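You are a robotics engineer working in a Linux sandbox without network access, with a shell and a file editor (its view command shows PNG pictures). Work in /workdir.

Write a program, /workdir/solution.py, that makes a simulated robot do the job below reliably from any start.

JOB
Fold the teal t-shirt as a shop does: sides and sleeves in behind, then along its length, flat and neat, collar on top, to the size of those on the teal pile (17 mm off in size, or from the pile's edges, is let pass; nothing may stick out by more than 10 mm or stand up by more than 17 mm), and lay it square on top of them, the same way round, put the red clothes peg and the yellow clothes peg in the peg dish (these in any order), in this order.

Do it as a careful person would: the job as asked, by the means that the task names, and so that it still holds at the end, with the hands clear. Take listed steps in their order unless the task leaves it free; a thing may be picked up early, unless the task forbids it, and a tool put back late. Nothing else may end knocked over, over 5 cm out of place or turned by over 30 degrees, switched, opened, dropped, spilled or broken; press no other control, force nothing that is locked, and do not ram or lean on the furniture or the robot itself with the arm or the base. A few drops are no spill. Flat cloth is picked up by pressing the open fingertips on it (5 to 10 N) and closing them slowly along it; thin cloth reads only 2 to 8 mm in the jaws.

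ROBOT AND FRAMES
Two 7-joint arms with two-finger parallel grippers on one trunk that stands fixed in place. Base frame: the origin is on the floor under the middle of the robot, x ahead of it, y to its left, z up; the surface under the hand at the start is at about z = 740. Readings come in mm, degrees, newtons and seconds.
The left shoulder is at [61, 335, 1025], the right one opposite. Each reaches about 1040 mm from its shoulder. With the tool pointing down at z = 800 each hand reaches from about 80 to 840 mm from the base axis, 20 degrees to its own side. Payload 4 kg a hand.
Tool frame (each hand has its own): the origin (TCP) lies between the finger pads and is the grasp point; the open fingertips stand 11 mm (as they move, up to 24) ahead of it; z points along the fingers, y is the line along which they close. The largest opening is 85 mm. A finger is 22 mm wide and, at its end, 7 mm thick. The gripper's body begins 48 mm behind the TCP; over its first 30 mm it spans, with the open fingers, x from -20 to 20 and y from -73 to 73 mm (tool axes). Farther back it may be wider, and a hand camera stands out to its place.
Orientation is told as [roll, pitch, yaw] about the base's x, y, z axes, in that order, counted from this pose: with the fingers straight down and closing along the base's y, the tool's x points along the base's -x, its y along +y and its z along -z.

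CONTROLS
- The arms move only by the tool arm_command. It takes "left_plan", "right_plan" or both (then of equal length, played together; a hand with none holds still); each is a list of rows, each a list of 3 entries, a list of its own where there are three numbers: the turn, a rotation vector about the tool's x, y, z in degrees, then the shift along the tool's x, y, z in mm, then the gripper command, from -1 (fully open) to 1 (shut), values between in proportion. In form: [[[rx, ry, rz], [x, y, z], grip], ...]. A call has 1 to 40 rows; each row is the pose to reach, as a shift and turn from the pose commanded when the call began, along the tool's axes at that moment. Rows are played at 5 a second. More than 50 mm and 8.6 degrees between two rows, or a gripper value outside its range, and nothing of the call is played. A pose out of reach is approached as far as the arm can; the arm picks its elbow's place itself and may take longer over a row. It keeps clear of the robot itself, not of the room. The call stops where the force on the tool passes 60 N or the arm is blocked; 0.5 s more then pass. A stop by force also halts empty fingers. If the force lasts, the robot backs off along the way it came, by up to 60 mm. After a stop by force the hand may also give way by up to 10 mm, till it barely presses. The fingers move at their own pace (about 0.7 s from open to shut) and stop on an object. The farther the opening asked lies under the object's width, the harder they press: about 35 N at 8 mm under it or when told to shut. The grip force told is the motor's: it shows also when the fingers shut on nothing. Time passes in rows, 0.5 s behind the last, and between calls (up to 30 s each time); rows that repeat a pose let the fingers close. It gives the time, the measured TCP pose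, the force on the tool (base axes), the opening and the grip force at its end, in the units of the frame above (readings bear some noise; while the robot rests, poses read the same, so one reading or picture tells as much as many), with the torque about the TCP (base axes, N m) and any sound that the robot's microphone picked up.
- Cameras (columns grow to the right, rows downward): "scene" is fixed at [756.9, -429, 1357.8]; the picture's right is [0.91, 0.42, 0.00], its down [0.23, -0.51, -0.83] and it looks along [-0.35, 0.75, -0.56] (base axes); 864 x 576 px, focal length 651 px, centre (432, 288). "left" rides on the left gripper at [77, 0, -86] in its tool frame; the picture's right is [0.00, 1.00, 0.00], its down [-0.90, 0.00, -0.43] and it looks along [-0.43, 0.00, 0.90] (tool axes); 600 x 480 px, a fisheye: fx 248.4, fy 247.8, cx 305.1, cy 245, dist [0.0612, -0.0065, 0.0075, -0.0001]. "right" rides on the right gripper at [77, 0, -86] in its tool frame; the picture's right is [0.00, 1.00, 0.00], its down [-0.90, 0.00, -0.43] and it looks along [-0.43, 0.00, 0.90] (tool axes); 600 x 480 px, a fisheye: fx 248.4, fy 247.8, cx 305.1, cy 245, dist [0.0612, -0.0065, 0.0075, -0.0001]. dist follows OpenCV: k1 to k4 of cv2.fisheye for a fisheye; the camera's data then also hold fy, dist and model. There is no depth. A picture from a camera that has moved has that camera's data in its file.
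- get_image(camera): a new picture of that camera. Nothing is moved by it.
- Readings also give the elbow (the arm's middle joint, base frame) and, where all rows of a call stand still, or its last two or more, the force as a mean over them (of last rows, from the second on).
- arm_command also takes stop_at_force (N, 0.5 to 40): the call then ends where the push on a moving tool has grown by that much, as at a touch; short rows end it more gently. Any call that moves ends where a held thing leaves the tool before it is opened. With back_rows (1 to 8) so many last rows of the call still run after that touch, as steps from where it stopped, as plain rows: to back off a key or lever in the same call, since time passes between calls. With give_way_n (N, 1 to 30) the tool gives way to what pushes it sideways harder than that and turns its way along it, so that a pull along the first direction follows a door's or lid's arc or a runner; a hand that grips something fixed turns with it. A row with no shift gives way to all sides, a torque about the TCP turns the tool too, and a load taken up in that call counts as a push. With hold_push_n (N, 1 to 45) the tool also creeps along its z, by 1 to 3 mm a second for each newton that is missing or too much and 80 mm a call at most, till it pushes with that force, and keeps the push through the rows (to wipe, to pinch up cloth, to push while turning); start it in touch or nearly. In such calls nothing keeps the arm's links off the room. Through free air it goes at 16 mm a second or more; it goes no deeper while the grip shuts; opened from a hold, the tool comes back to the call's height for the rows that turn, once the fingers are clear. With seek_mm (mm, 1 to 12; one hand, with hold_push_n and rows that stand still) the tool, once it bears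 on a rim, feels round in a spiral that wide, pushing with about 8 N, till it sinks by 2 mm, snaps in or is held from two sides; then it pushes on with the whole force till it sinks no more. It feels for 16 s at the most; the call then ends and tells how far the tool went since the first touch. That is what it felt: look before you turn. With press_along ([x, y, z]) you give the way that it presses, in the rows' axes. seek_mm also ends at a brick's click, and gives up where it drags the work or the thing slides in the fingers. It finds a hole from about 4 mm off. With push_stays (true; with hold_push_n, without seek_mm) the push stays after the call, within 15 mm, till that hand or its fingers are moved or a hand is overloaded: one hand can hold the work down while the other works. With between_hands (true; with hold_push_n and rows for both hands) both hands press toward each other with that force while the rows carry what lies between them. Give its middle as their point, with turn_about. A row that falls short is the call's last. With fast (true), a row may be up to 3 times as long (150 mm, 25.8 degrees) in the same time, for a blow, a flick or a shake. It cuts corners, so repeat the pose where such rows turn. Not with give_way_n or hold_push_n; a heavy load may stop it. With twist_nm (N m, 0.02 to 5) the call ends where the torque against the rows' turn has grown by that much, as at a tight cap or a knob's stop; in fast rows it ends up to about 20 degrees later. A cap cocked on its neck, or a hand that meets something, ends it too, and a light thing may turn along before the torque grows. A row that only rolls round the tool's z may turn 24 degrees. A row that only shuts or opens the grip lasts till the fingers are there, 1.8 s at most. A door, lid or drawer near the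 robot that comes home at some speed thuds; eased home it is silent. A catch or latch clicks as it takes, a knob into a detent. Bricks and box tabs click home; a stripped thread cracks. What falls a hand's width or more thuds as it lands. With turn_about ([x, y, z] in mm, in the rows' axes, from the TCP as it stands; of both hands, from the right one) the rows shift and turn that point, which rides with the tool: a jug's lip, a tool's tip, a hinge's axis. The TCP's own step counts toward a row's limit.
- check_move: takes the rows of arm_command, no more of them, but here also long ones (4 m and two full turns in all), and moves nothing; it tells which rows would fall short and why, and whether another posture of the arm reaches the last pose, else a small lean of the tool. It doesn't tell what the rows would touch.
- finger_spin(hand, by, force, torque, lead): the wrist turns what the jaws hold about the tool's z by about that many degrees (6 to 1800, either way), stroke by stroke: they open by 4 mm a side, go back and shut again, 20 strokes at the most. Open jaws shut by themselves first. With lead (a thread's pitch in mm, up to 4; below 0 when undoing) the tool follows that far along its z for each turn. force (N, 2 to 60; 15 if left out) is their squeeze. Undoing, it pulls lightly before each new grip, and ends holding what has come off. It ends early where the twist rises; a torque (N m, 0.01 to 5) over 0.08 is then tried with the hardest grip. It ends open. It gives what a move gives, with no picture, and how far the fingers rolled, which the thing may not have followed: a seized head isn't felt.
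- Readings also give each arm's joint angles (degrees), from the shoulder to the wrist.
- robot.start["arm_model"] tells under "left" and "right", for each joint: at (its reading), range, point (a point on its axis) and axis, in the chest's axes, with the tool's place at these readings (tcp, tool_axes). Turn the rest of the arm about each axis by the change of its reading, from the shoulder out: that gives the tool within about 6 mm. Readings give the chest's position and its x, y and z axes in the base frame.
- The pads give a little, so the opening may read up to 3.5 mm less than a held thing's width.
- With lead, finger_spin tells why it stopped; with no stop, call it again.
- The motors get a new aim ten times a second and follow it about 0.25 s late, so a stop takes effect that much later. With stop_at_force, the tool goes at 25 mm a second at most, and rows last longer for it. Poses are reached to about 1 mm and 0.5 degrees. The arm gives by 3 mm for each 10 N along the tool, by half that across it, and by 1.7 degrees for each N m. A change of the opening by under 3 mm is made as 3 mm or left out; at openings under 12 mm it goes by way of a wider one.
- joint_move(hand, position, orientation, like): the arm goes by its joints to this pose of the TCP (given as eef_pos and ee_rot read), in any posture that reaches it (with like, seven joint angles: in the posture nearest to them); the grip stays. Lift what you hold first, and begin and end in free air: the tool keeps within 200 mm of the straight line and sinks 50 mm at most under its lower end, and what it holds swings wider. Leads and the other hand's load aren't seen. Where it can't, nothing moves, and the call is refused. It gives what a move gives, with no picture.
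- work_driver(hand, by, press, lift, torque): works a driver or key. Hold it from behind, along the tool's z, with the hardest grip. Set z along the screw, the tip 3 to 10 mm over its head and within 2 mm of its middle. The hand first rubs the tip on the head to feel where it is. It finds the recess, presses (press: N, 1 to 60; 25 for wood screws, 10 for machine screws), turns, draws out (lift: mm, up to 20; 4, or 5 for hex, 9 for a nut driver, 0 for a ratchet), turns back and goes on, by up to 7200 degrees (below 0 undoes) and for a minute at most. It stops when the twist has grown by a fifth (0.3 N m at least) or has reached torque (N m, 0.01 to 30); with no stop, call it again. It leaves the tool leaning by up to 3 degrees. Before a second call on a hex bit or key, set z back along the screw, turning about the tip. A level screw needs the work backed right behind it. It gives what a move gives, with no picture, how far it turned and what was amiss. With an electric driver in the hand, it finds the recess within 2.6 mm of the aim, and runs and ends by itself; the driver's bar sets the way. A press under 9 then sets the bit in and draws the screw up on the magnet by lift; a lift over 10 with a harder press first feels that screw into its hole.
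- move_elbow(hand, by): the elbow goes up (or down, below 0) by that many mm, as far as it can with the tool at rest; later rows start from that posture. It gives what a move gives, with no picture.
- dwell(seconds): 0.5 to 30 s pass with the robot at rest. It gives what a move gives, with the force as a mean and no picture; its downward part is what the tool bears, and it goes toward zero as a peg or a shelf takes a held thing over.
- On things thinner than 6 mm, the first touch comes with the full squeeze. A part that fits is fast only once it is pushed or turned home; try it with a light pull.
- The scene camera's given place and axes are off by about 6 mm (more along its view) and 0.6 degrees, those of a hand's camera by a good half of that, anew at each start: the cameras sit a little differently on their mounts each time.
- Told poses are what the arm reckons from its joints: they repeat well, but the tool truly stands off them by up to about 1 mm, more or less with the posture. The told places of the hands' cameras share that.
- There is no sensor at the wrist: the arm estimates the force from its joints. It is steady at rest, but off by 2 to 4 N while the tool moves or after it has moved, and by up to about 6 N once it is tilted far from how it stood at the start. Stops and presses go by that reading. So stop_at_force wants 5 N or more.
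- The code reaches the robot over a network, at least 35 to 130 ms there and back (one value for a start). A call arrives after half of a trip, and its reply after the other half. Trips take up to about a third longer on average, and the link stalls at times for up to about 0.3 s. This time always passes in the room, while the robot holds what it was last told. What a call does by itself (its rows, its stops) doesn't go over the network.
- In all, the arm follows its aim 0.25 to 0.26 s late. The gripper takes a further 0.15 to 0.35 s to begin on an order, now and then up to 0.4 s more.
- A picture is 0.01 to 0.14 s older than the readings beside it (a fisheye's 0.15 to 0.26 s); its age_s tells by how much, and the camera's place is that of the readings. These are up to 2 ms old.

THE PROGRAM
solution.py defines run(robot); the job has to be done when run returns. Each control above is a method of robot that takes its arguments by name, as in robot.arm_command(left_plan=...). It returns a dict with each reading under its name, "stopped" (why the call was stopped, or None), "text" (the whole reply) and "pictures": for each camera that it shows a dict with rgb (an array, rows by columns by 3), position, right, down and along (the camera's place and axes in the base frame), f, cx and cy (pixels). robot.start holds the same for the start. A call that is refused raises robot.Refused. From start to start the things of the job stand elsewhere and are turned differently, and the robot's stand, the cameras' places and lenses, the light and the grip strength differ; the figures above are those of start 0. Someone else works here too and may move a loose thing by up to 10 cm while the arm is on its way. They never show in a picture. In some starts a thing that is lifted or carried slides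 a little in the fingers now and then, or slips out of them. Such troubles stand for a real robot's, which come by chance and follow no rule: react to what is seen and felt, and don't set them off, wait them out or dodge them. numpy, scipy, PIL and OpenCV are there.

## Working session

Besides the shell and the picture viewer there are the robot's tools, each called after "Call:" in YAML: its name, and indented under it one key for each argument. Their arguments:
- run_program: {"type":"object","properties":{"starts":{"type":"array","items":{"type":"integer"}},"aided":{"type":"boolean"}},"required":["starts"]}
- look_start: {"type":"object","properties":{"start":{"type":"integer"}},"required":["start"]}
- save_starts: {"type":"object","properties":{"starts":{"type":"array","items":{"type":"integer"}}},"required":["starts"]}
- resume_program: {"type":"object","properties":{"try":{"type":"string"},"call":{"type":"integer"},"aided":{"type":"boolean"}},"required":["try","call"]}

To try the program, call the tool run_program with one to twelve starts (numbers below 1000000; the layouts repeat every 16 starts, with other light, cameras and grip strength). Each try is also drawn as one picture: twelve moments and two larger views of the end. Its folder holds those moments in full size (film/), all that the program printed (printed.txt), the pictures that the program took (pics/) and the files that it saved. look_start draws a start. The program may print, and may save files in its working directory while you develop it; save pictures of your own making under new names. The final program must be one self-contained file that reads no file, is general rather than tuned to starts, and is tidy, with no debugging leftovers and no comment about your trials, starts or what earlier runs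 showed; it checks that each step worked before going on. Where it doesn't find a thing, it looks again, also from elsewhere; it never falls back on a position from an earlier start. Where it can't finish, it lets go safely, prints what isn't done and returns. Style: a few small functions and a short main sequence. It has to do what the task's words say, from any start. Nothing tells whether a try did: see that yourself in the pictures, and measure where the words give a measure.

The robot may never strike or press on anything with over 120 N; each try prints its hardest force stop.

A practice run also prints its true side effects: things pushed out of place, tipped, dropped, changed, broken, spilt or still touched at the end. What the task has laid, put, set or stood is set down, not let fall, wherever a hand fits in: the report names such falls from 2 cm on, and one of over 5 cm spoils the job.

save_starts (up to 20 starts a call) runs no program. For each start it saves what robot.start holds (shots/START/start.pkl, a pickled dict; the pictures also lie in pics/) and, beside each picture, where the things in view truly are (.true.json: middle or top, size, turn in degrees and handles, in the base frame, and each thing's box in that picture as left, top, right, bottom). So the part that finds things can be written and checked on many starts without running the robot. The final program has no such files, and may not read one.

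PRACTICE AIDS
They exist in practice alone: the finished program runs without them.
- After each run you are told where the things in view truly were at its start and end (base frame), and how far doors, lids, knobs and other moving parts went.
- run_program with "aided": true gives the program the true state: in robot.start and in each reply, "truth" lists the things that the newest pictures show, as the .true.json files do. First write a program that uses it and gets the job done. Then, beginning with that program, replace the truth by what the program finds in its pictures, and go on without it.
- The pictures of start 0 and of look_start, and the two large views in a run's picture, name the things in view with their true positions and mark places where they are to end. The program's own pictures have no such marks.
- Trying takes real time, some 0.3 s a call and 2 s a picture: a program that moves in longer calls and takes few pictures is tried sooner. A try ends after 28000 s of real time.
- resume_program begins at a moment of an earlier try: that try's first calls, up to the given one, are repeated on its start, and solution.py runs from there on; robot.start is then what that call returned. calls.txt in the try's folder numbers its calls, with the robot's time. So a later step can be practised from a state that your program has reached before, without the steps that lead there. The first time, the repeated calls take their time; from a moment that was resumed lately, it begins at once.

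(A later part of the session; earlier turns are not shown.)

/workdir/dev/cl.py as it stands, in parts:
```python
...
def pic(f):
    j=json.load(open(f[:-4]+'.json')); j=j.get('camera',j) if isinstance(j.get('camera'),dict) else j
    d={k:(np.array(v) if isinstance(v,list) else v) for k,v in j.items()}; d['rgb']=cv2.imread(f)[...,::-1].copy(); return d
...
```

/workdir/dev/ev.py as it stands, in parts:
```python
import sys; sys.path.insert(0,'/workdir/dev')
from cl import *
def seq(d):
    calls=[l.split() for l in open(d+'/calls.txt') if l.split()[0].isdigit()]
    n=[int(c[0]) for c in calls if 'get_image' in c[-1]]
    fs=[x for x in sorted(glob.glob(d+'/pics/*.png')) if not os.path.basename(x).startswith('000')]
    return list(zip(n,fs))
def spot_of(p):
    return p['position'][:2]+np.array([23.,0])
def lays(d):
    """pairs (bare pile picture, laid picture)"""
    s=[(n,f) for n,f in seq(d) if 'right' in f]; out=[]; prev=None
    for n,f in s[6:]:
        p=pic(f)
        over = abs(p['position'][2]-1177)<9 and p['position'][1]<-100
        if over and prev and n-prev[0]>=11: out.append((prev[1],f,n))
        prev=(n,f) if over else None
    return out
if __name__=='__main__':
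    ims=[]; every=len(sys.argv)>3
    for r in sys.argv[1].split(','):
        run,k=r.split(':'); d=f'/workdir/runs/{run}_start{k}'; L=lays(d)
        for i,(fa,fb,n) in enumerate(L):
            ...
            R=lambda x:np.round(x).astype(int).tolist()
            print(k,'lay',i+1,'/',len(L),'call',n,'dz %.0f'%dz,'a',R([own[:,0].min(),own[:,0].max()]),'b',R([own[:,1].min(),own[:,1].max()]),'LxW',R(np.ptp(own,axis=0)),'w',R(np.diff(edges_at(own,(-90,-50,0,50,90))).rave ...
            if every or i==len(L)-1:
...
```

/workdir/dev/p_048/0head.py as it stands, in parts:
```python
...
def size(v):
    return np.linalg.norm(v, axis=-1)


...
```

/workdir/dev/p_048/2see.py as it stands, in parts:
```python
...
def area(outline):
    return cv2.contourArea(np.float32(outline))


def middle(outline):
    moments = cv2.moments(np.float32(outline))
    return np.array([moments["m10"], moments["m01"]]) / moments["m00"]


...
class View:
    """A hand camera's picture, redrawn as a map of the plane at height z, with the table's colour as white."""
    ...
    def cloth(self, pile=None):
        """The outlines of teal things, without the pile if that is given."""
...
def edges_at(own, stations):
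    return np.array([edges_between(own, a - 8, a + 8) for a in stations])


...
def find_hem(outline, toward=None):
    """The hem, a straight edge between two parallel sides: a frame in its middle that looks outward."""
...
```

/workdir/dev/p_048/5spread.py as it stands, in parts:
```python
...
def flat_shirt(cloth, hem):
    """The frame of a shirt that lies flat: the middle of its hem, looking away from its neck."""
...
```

View /workdir/pics/m.png

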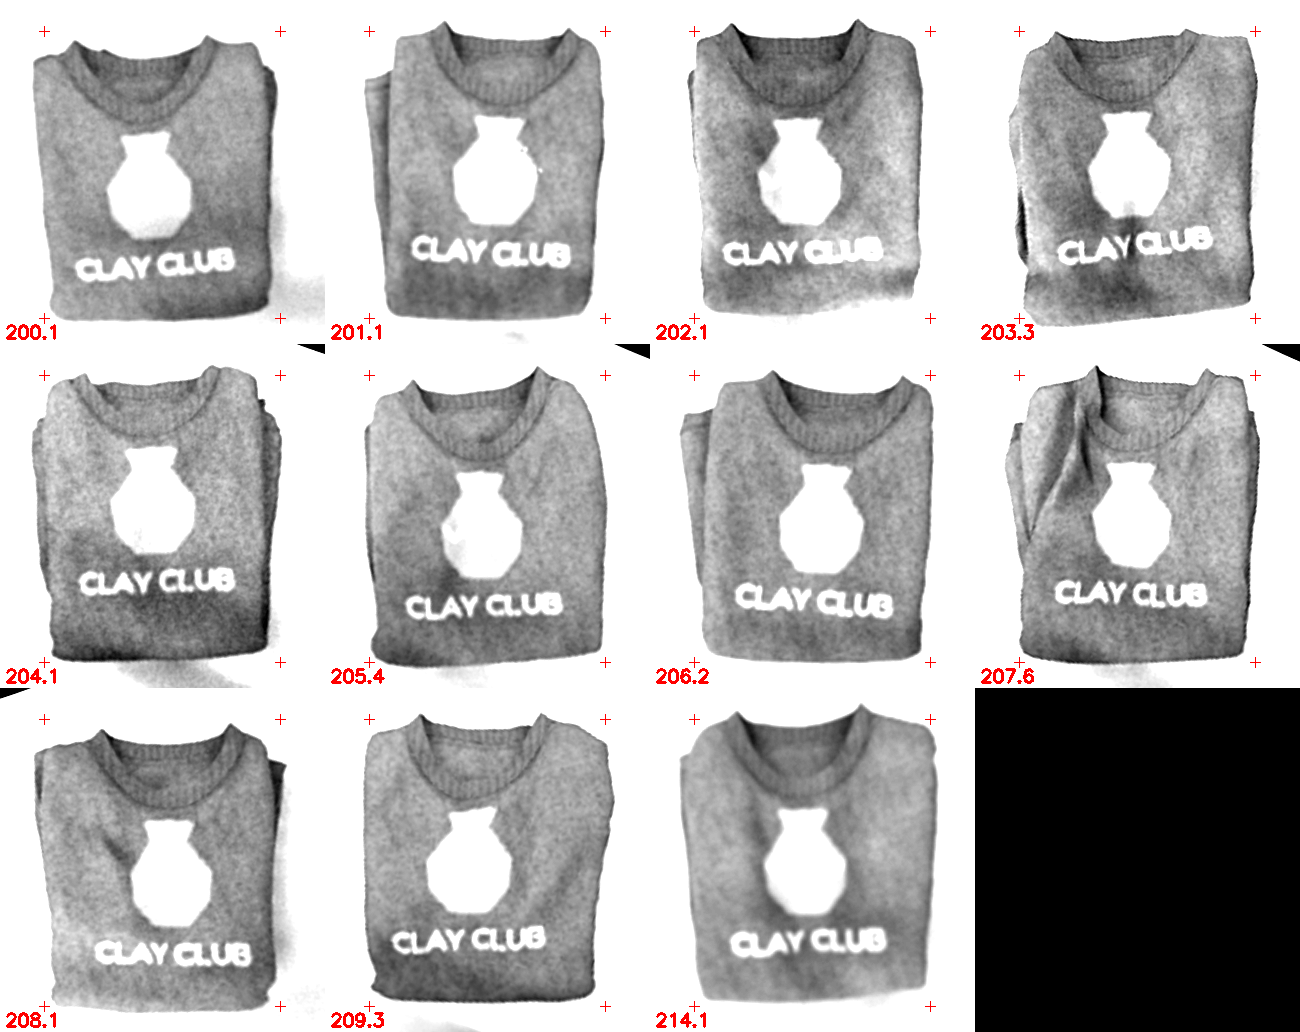

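```bash
cd /workdir; python - <<'E'
s=open('dev/ev.py').read()
s=s.replace("sorted(glob.glob(d+'/pics/*.png')) if","sorted(glob.glob(d+'/pics/*.png'),key=lambda x:int(os.path.basename(x).split('_')[0])) if")
s=s.replace("'print',None","'out',R(stick(own)),'print',None")
s=s.replace("def lays(d):","""def stick(own):
    e=edges_at(own,np.arange(-95,96,10))*[-1,1]
    return e.max(0)-np.median(e,0)
def lays(d):""")
open('dev/ev.py','w').write(s)
E
cat > dev/ev2.py <<'E'
import sys; sys.path.insert(0,'/workdir/dev')
from ev import *
from multiprocessing import Pool
R=lambda x:np.round(x).astype(int).tolist()
def blob(p,z):
    spot=p['position'][:2]+[23,0]; v=View(p,spot,z,440); cs=v.cloth()
    return v,min(cs,key=lambda c:size(middle(c)-spot)) if cs else None
def one(r):
    run,k=r.split(':'); d=f'/workdir/runs/{run}_start{k}'; out=[]
    s=[(n,f,pic(f)) for n,f in seq(d) if 'right' in f]; L={n for _,_,n in lays(d)}
    hist=''
    for i,(n,f,p) in enumerate(s):
        if n in L: out.append(f'{k}   LAY {n}')
        if abs(p['position'][2]-1203)>12: continue
        v,c=blob(p,744)
        if c is None: continue
        hem=find_hem(c,0) if area(c)>100000 else None
        sh=hem and flat_shirt(c,hem)
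        if sh and i+2<len(s) and s[i+1][0]-n>=14:
            own=sh.own(blob(s[i+1][2],748)[1]); st=np.diff(edges_at(own,(-25,-100,-200,-300,-380))).ravel()
            own=sh.own(blob(s[i+2][2],752)[1]); end=own[:,0].max(); pk=np.diff(edges_at(own,end+np.arange(-25,-175,-35))).ravel()
            out.append(f'{k} flat {n} strip {R(st)} pack {R(pk)} len {R(np.ptp(own[:,0]))}')
    return '\n'.join(out)
if __name__=='__main__':
    with Pool(6) as P: print('\n'.join(P.map(one,sys.argv[1].split(','))))
E
A=$(ls runs | grep ^048 | sed 's/_start/:/' | paste -sd,); python dev/ev.py $A 7 all | cut -c1-170; python dev/ev2.py $A
```

```text
200 lay 1 / 1 call 231 dz -5 a [-116, 110] b [-91, 104] LxW [226, 194] w [175, 178, 183, 192, 190] out [5, 6] print [-11, 11] turn 4.8
201 lay 1 / 1 call 187 dz -15 a [-115, 122] b [-92, 99] LxW [237, 191] w [164, 170, 181, 190, 169] out [3, 8] print [1, -6] turn -2.6
202 lay 1 / 1 call 183 dz -5 a [-112, 124] b [-87, 100] LxW [236, 187] w [169, 175, 179, 185, 181] out [2, 6] print [0, 10] turn 1.5
203 lay 1 / 3 call 137 dz -3 a [-116, 128] b [-101, 111] LxW [244, 212] w [189, 200, 200, 211, 201] out [4, 7] print [6, 11] turn -1.9
203 lay 2 / 3 call 289 dz -5 a [-119, 123] b [-100, 106] LxW [241, 206] w [193, 196, 205, 204, 185] out [3, 1] print [13, 15] turn 3.9
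203 lay 3 / 3 call 422 dz -5 a [-121, 116] b [-95, 104] LxW [237, 198] w [183, 189, 189, 196, 186] out [3, 6] print [6, 7] turn 0.2
204 lay 1 / 1 call 169 dz -1 a [-112, 122] b [-94, 104] LxW [234, 199] w [172, 180, 190, 198, 181] out [7, 4] print [12, 8] turn 2.3
205 lay 1 / 4 call 149 dz -0 a [-115, 122] b [-110, 113] LxW [237, 224] w [195, 196, 208, 217, 212] out [8, 8] print [-4, 24] turn 3.0
205 lay 2 / 4 call 380 dz -1 a [-113, 118] b [-88, 111] LxW [231, 199] w [192, 190, 193, 195, 184] out [2, 5] print [-3, 25] turn 1.7
205 lay 3 / 4 call 472 dz -0 a [-115, 117] b [-102, 112] LxW [232, 214] w [185, 187, 203, 214, 198] out [8, 6] print [-4, 26] turn 3.6
205 lay 4 / 4 call 582 dz -0 a [-118, 120] b [-94, 99] LxW [238, 193] w [184, 184, 192, 189, 173] out [3, 2] print [-7, 5] turn 3.2
206 lay 1 / 2 call 177 dz -3 a [-117, 112] b [-94, 112] LxW [230, 206] w [185, 190, 199, 205, 205] out [2, 6] print [-9, 10] turn 4.0
206 lay 2 / 2 call 430 dz -3 a [-115, 118] b [-95, 106] LxW [232, 201] w [174, 181, 192, 201, 198] out [2, 9] print [-2, -7] turn -2.4
207 lay 1 / 6 call 167 dz 1 a [-114, 117] b [-101, 107] LxW [231, 208] w [184, 184, 192, 203, 202] out [9, 8] print [-3, 10] turn 2.2
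207 lay 2 / 6 call 288 dz 2 a [-115, 113] b [-104, 102] LxW [228, 206] w [174, 179, 191, 205, 187] out [11, 8] print [-2, 13] turn 3.4
207 lay 3 / 6 call 399 dz 2 a [-119, 107] b [-103, 94] LxW [226, 197] w [181, 183, 187, 194, 178] out [9, 4] print [-17, 16] turn -2.0
207 lay 4 / 6 call 527 dz 1 a [-115, 114] b [-102, 107] LxW [229, 210] w [169, 171, 185, 204, 200] out [14, 11] print [-2, -1] turn -3.0
207 lay 5 / 6 call 618 dz 1 a [-109, 118] b [-115, 101] LxW [227, 216] w [175, 188, 198, 211, 216] out [13, 4] print [-4, 9] turn -2.0
207 lay 6 / 6 call 754 dz 1 a [-115, 121] b [-97, 106] LxW [236, 203] w [180, 181, 193, 203, 181] out [5, 10] print [1, 5] turn -2.7
208 lay 1 / 1 call 116 dz -6 a [-119, 108] b [-96, 102] LxW [227, 199] w [177, 175, 183, 195, 186] out [8, 7] print [-10, -6] turn 4.5
209 lay 1 / 3 call 170 dz -6 a [-118, 121] b [-105, 110] LxW [239, 214] w [184, 191, 203, 213, 195] out [10, 5] print [-5, 15] turn 3.4
209 lay 2 / 3 call 449 dz -6 a [-113, 123] b [-113, 96] LxW [236, 208] w [179, 192, 199, 204, 205] out [9, 1] print [-2, -13] turn -5.4
209 lay 3 / 3 call 562 dz -5 a [-111, 118] b [-100, 99] LxW [230, 200] w [177, 183, 191, 199, 193] out [8, 1] print [-1, 14] turn 0.6
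212 lay 1 / 3 call 162 dz -3 a [-114, 121] b [-105, 105] LxW [235, 210] w [178, 185, 198, 209, 210] out [9, 3] print [-8, 1] turn 4.5
212 lay 2 / 3 call 337 dz -4 a [-115, 112] b [-106, 107] LxW [227, 213] w [187, 191, 199, 212, 199] out [8, 7] print [-15, 5] turn 0.9
212 lay 3 / 3 call 936 dz -4 a [-113, 115] b [-97, 102] LxW [229, 200] w [181, 179, 191, 198, 190] out [7, 3] print [-1, -4] turn 0.2
214 lay 1 / 1 call 141 dz -11 a [-111, 126] b [-99, 106] LxW [236, 205] w [183, 189, 196, 204, 203] out [3, 6] print [-1, 6] turn 4.8
200 flat 189 strip [157, 167, 173, 169, 169] pack [179, 174, 173, 173, 171] len 217
200   LAY 231
201 flat 128 strip [160, 162, 154, 154, 146] pack [164, 168, 172, 172, 170] len 210
201   LAY 187
202 flat 124 strip [164, 164, 163, 164, 157] pack [170, 173, 178, 175, 173] len 217
202   LAY 183
203   LAY 137
203 flat 240 strip [182, 178, 184, 180, 176] pack [196, 198, 198, 192, 194] len 228
203   LAY 289
203 flat 371 strip [170, 174, 174, 168, 172] pack [186, 188, 188, 182, 180] len 219
203   LAY 422
204 flat 130 strip [152, 164, 170, 162, 158] pack [182, 182, 182, 178, 172] len 221
204   LAY 169
205   LAY 149
205 flat 341 strip [177, 184, 187, 185, 176] pack [193, 195, 193, 189, 187] len 222
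205   LAY 380
205   LAY 472
205 flat 543 strip [176, 177, 178, 183, 176] pack [192, 194, 198, 197, 196] len 221
205   LAY 582
206 flat 128 strip [160, 172, 180, 182, 186] pack [186, 188, 186, 186, 182] len 212
206   LAY 177
206   LAY 430
207 flat 128 strip [178, 181, 178, 178, 180] pack [191, 194, 196, 198, 195] len 223
207   LAY 167
207 flat 249 strip [172, 180, 178, 176, 172] pack [188, 186, 184, 182, 180] len 216
207   LAY 288
207 flat 360 strip [169, 169, 183, 173, 172] pack [190, 188, 184, 179, 176] len 225
207   LAY 399
207 flat 488 strip [174, 174, 166, 161, 159] pack [177, 178, 177, 176, 176] len 216
207   LAY 527
207 flat 579 strip [172, 172, 170, 172, 174] pack [184, 182, 182, 182, 182] len 228
207   LAY 618
207 flat 715 strip [188, 184, 174, 160, 166] pack [190, 194, 196, 198, 200] len 215
207   LAY 754
208 flat 77 strip [156, 166, 172, 170, 168] pack [172, 174, 172, 172, 168] len 215
208   LAY 116
209 flat 121 strip [164, 170, 172, 174, 172] pack [188, 192, 192, 192, 188] len 213
209   LAY 170
209 flat 252 strip [192, 182, 164, 156, 146] pack [172, 182, 184, 182, 178] len 430
209 flat 400 strip [170, 170, 170, 168, 164] pack [182, 189, 195, 197, 196] len 211
209   LAY 449
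209 flat 513 strip [154, 166, 174, 176, 172] pack [182, 176, 178, 180, 176] len 210
209   LAY 562
212 flat 123 strip [164, 170, 170, 166, 160] pack [178, 178, 178, 176, 174] len 213
212   LAY 162
212 flat 298 strip [157, 170, 177, 181, 187] pack [187, 184, 184, 187, 187] len 218
212   LAY 337
212 flat 895 strip [172, 170, 168, 168, 168] pack [180, 184, 188, 188, 190] len 210
212   LAY 936
214 flat 102 strip [164, 168, 172, 177, 178] pack [182, 186, 185, 186, 180] len 209
214   LAY 141
```

View /workdir/pics/m.png

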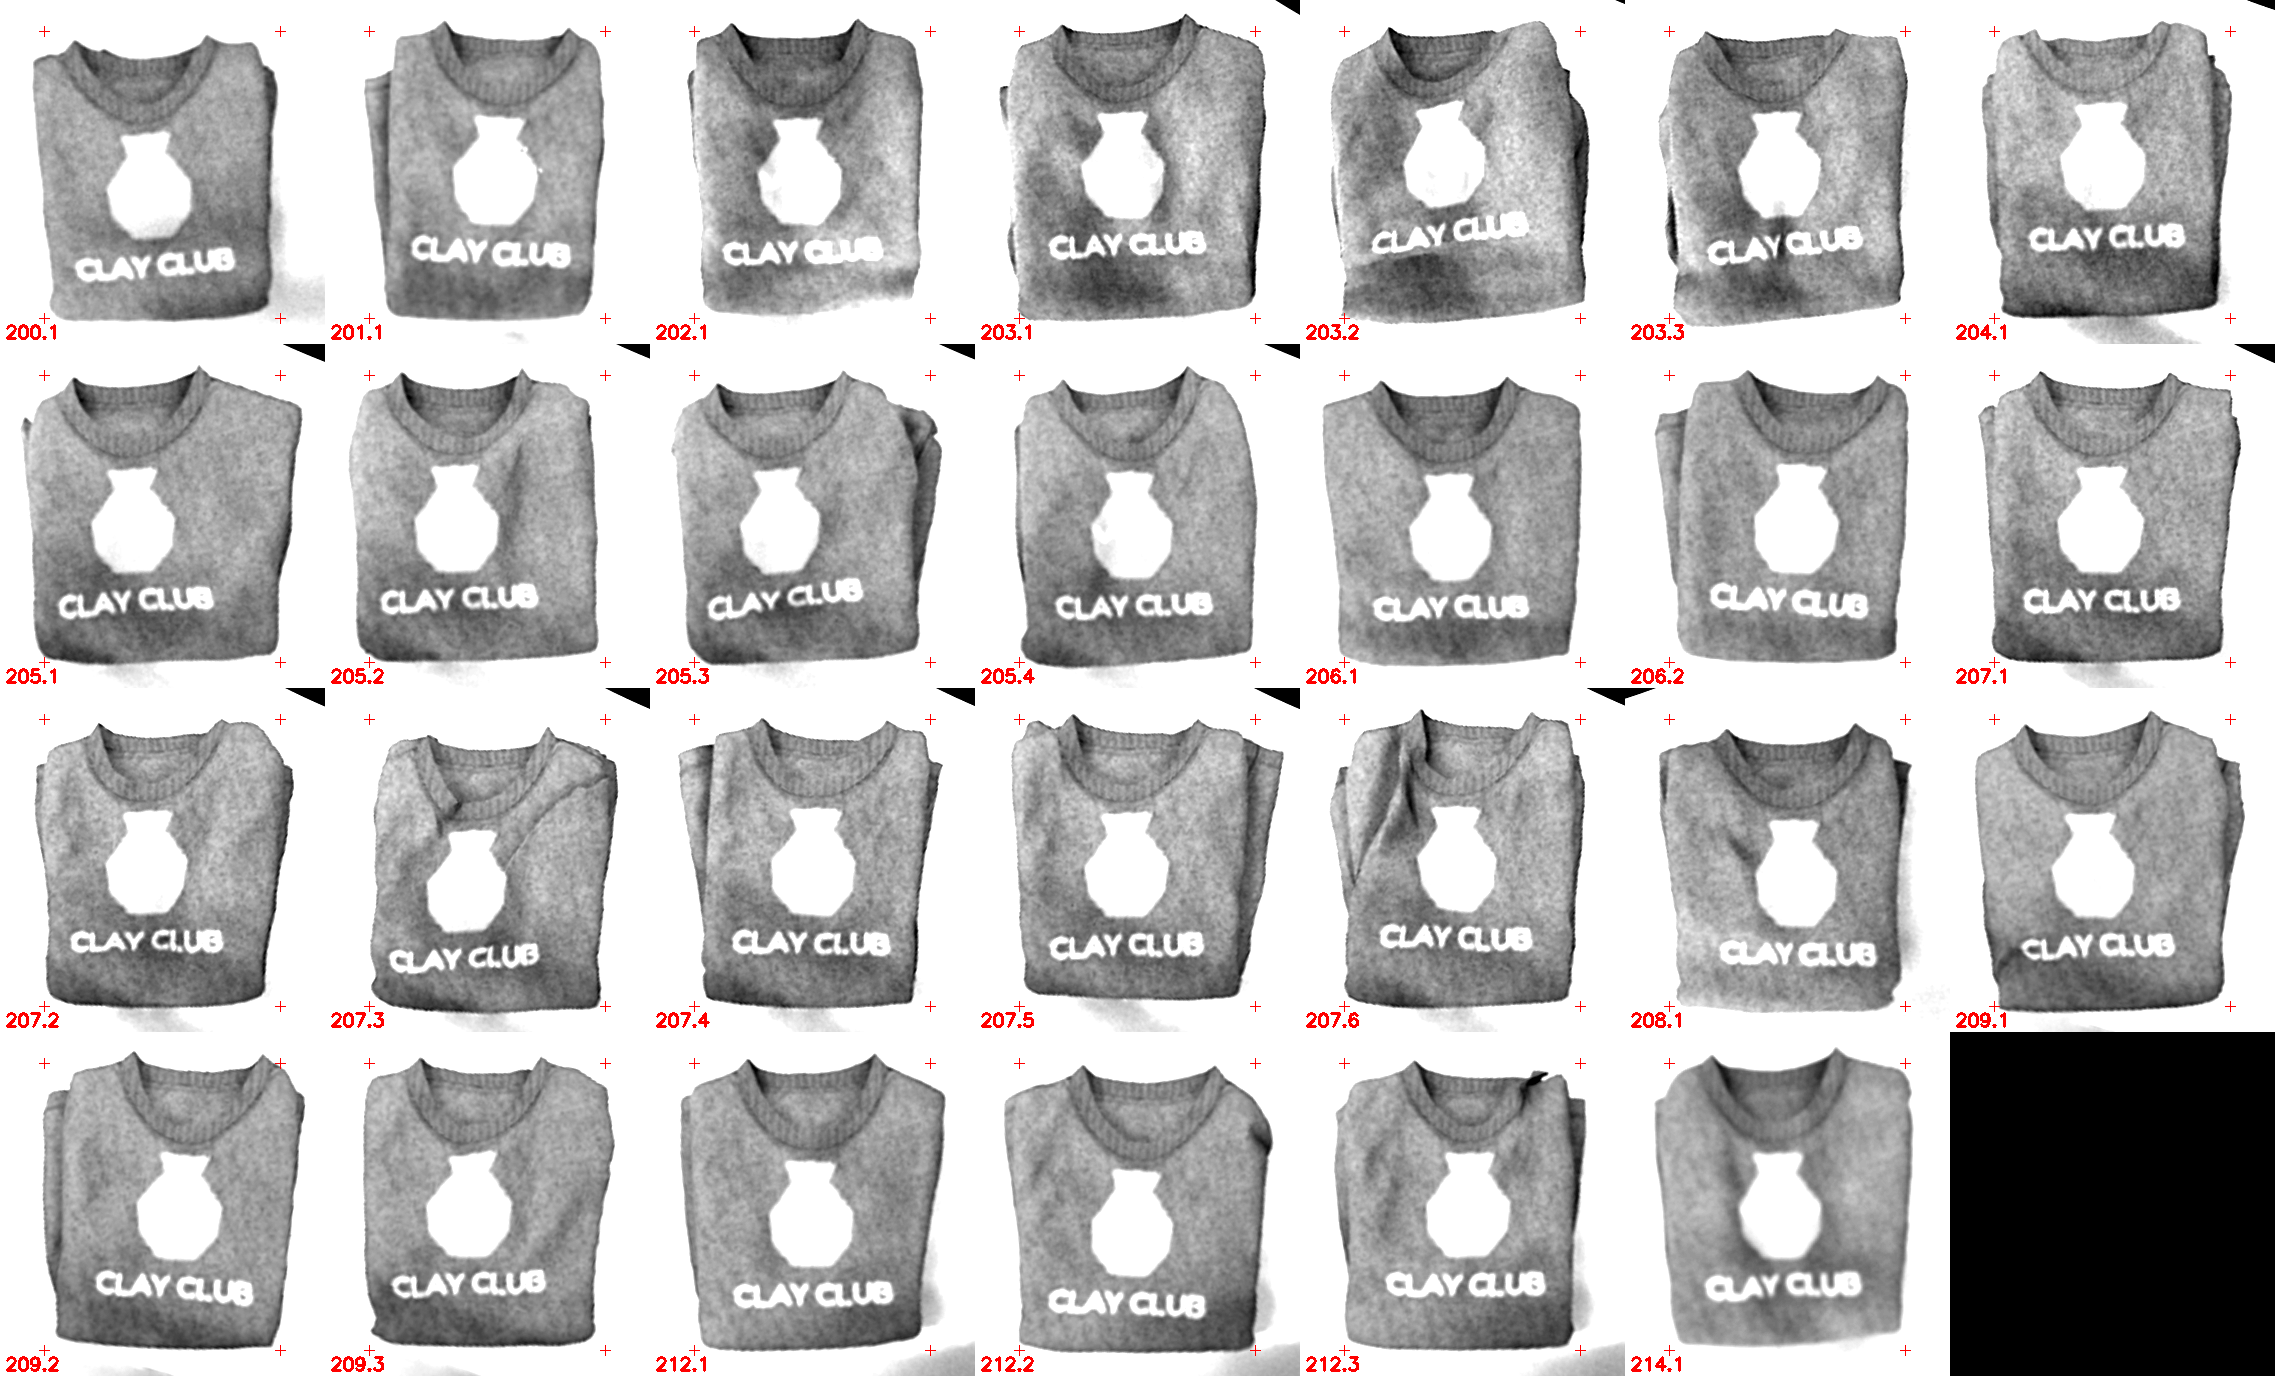

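```bash
cd /workdir; cat > dev/sq.py <<'E'
import sys; sys.path.insert(0,'/workdir/dev')
from ev import *
run,k=sys.argv[1].split(':'); lo,hi,per=map(int,sys.argv[2:5]); d=f'/workdir/runs/{run}_start{k}'; ims=[]
s=[(n,f) for n,f in seq(d) if lo<=n<=hi and 'right' in f]
for i,(n,f) in enumerate(s):
    if i+1<len(s) and s[i+1][0]-n<=2: continue
    p=pic(f)
    if not ims: spot=p['position'][:2]+[0,0] if len(sys.argv)<6 else np.array(eval(sys.argv[5]),float)
    v=View(p,spot,744,340,2.8); im=np.uint8(np.clip(v.rgb*235,0,255))[...,::-1].transpose(1,0,2)[::-1,::-1].copy()
    cv2.putText(im,str(n),(5,20),0,0.6,(255,0,255),2); ims.append(im)
while len(ims)%per: ims.append(ims[0]*0)
cv2.imwrite('/workdir/pics/m.png',np.vstack([np.hstack(ims[i:i+per]) for i in range(0,len(ims),per)]))
E
python dev/sq.py 048:212 338 900 8 "(550,-100)"
```

```text
(no output)
```

View /workdir/pics/m.png

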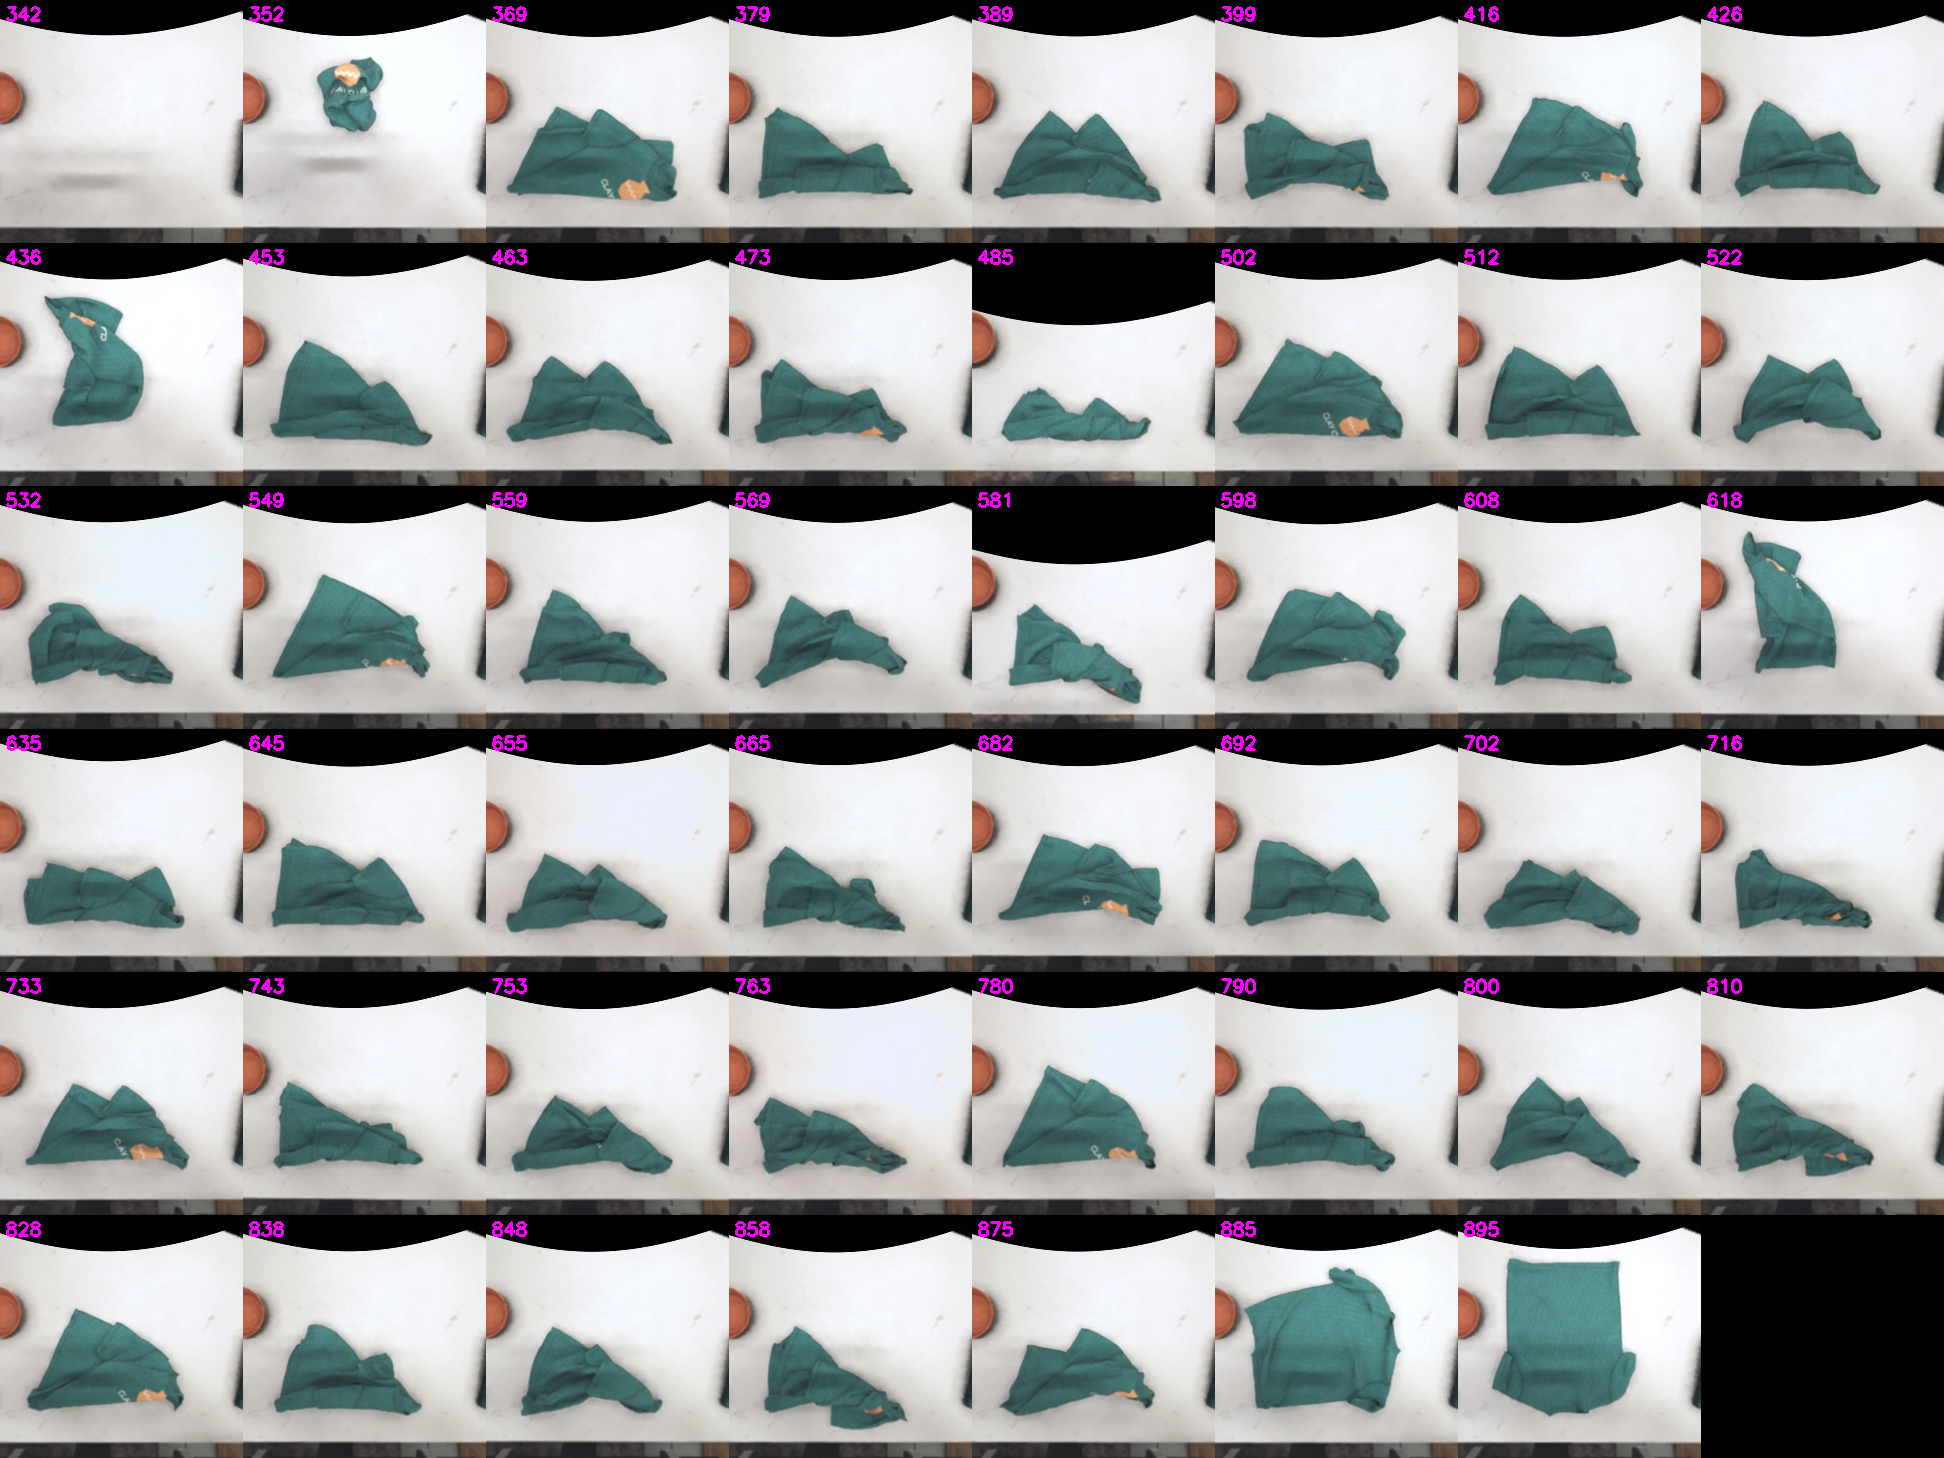

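```bash
cd /workdir; python dev/sq.py 048:200 30 190 14 "(550,50)"; cp pics/m.png /tmp/a.png; python dev/sq.py 048:205 150 345 14 "(550,-50)"; cp pics/m.png /tmp/b.png; python dev/sq.py 048:206 190 385 14 "(550,-200)"; cp pics/m.png /tmp/c.png;  python dev/sq.py 048:209 225 405 14 "(550,-200)"; python - <<'E'
import cv2,numpy as np
im=np.vstack([cv2.imread(f) for f in ('/tmp/a.png','/tmp/b.png','/tmp/c.png','/workdir/pics/m.png')])
cv2.imwrite('/workdir/pics/m.png',cv2.resize(im,None,fx=0.6,fy=0.6,interpolation=cv2.INTER_AREA))
E
```

```text
(no output)
```

View /workdir/pics/m.png

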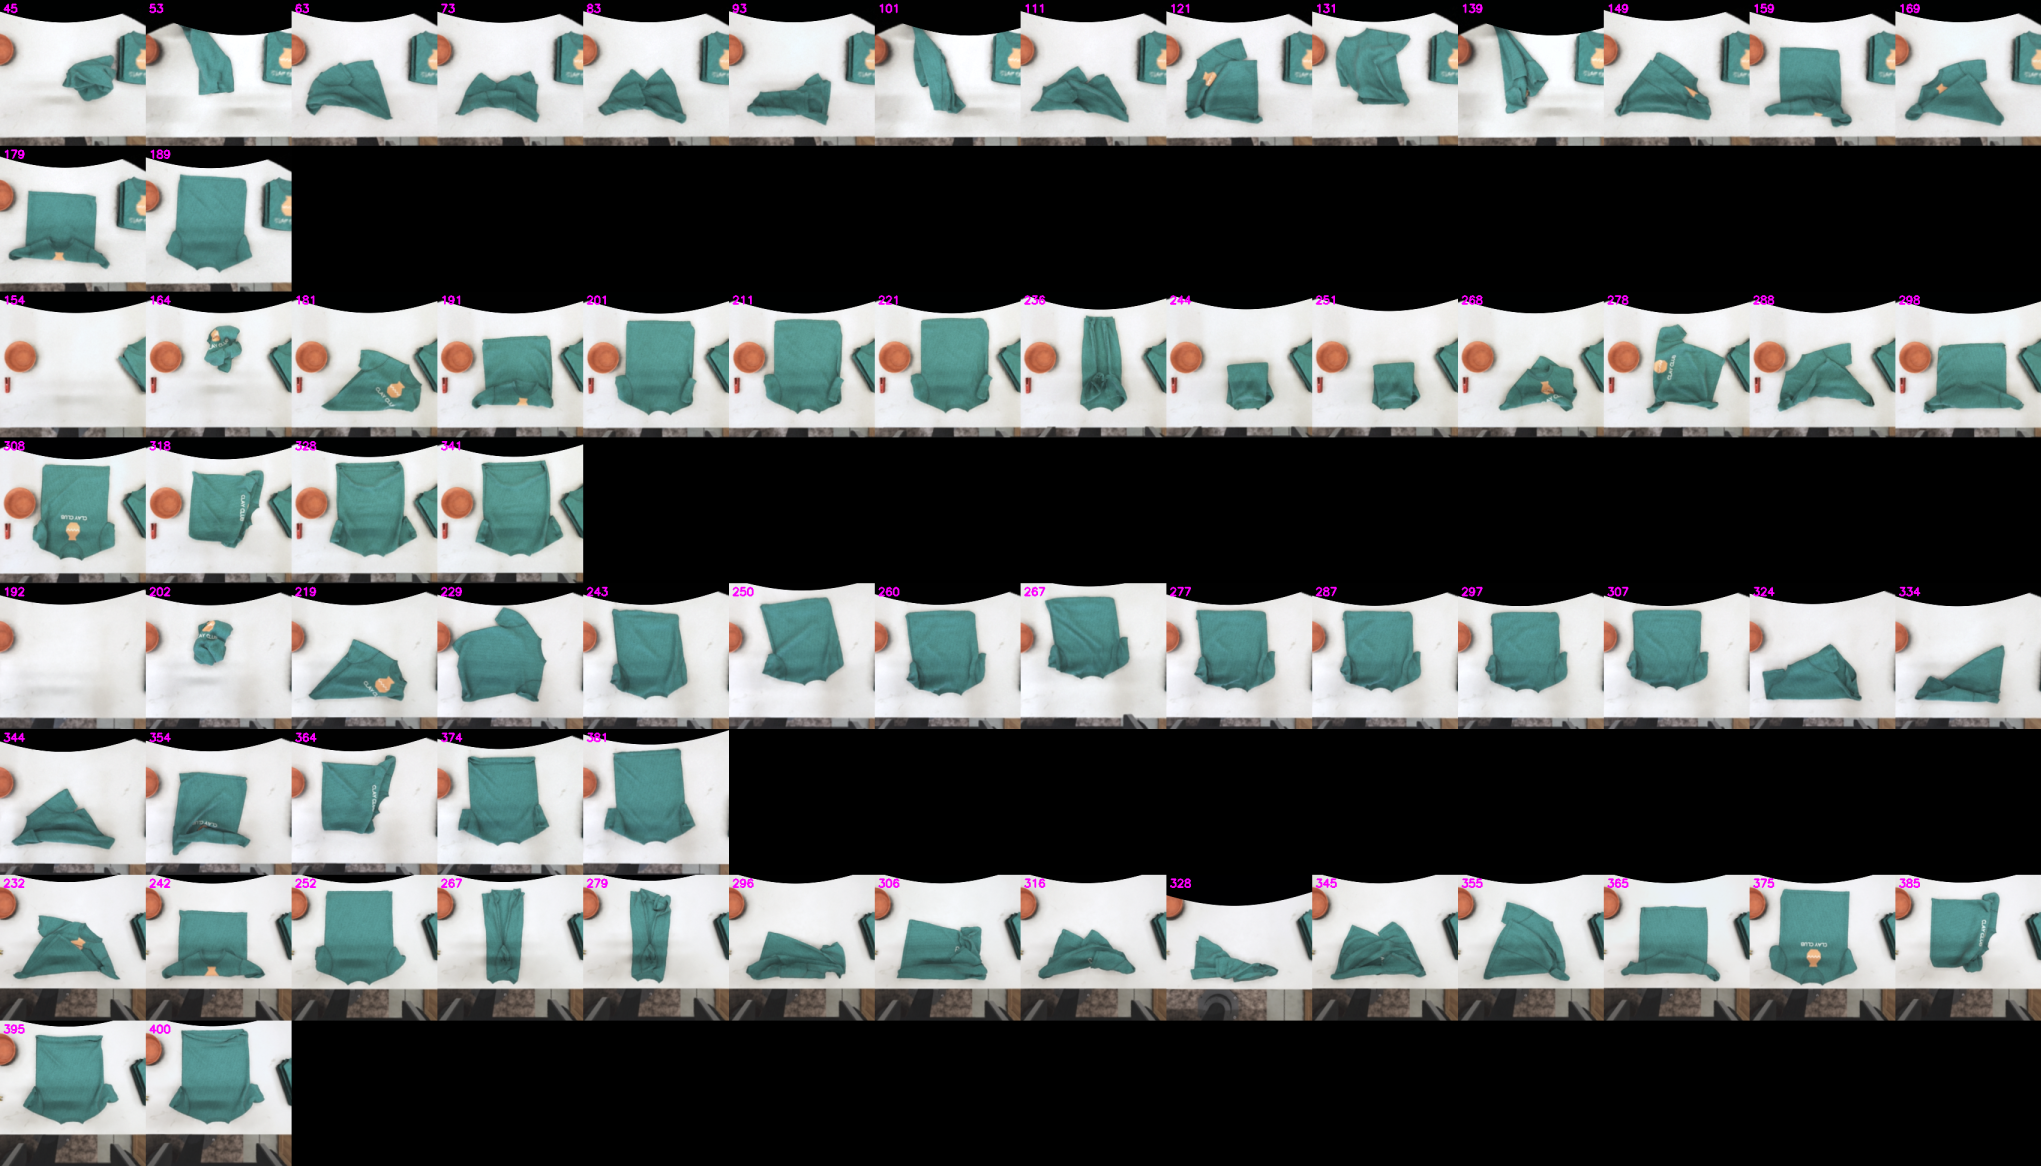

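```bash
cd /workdir; python dev/pl.py $(ls runs | grep ^047 | sed 's/_start/:/' | paste -sd,) 6; grep -h -A1 "^## on pile" runs/047_*/log.txt | grep -o "top [0-9.]*" | tr '\n' ' '; grep -h "^## top" runs/047_*/log.txt | cut -c1-30 | tr '\n' ' '
```

```text
top 839.0 top 834.0 top 832.0 top 835.0 top 836.0 top 832.0 top 834.0 top 833.0 top 833.0 top 834.0 top 835.0 top 833.0 top 837.0 top 839.0 top 835.0 top 837.0 ## top before pat 838.0 centre ## top before pat 834.0 centre ## top before pat 832.0 centre ## top before pat 836.0 centre ## top before pat 837.0 centre ## top before pat 834.0 centre ## top before pat 835.0 centre ## top before pat 834.0 centre ## top before pat 833.0 centre ## top before pat 836.0 centre ## top before pat 835.0 centre ## top before pat 835.0 centre ## top before pat 839.0 centre ## top before pat 838.0 centre ## top before pat 836.0 centre ## top before pat 839.0 centre 
```

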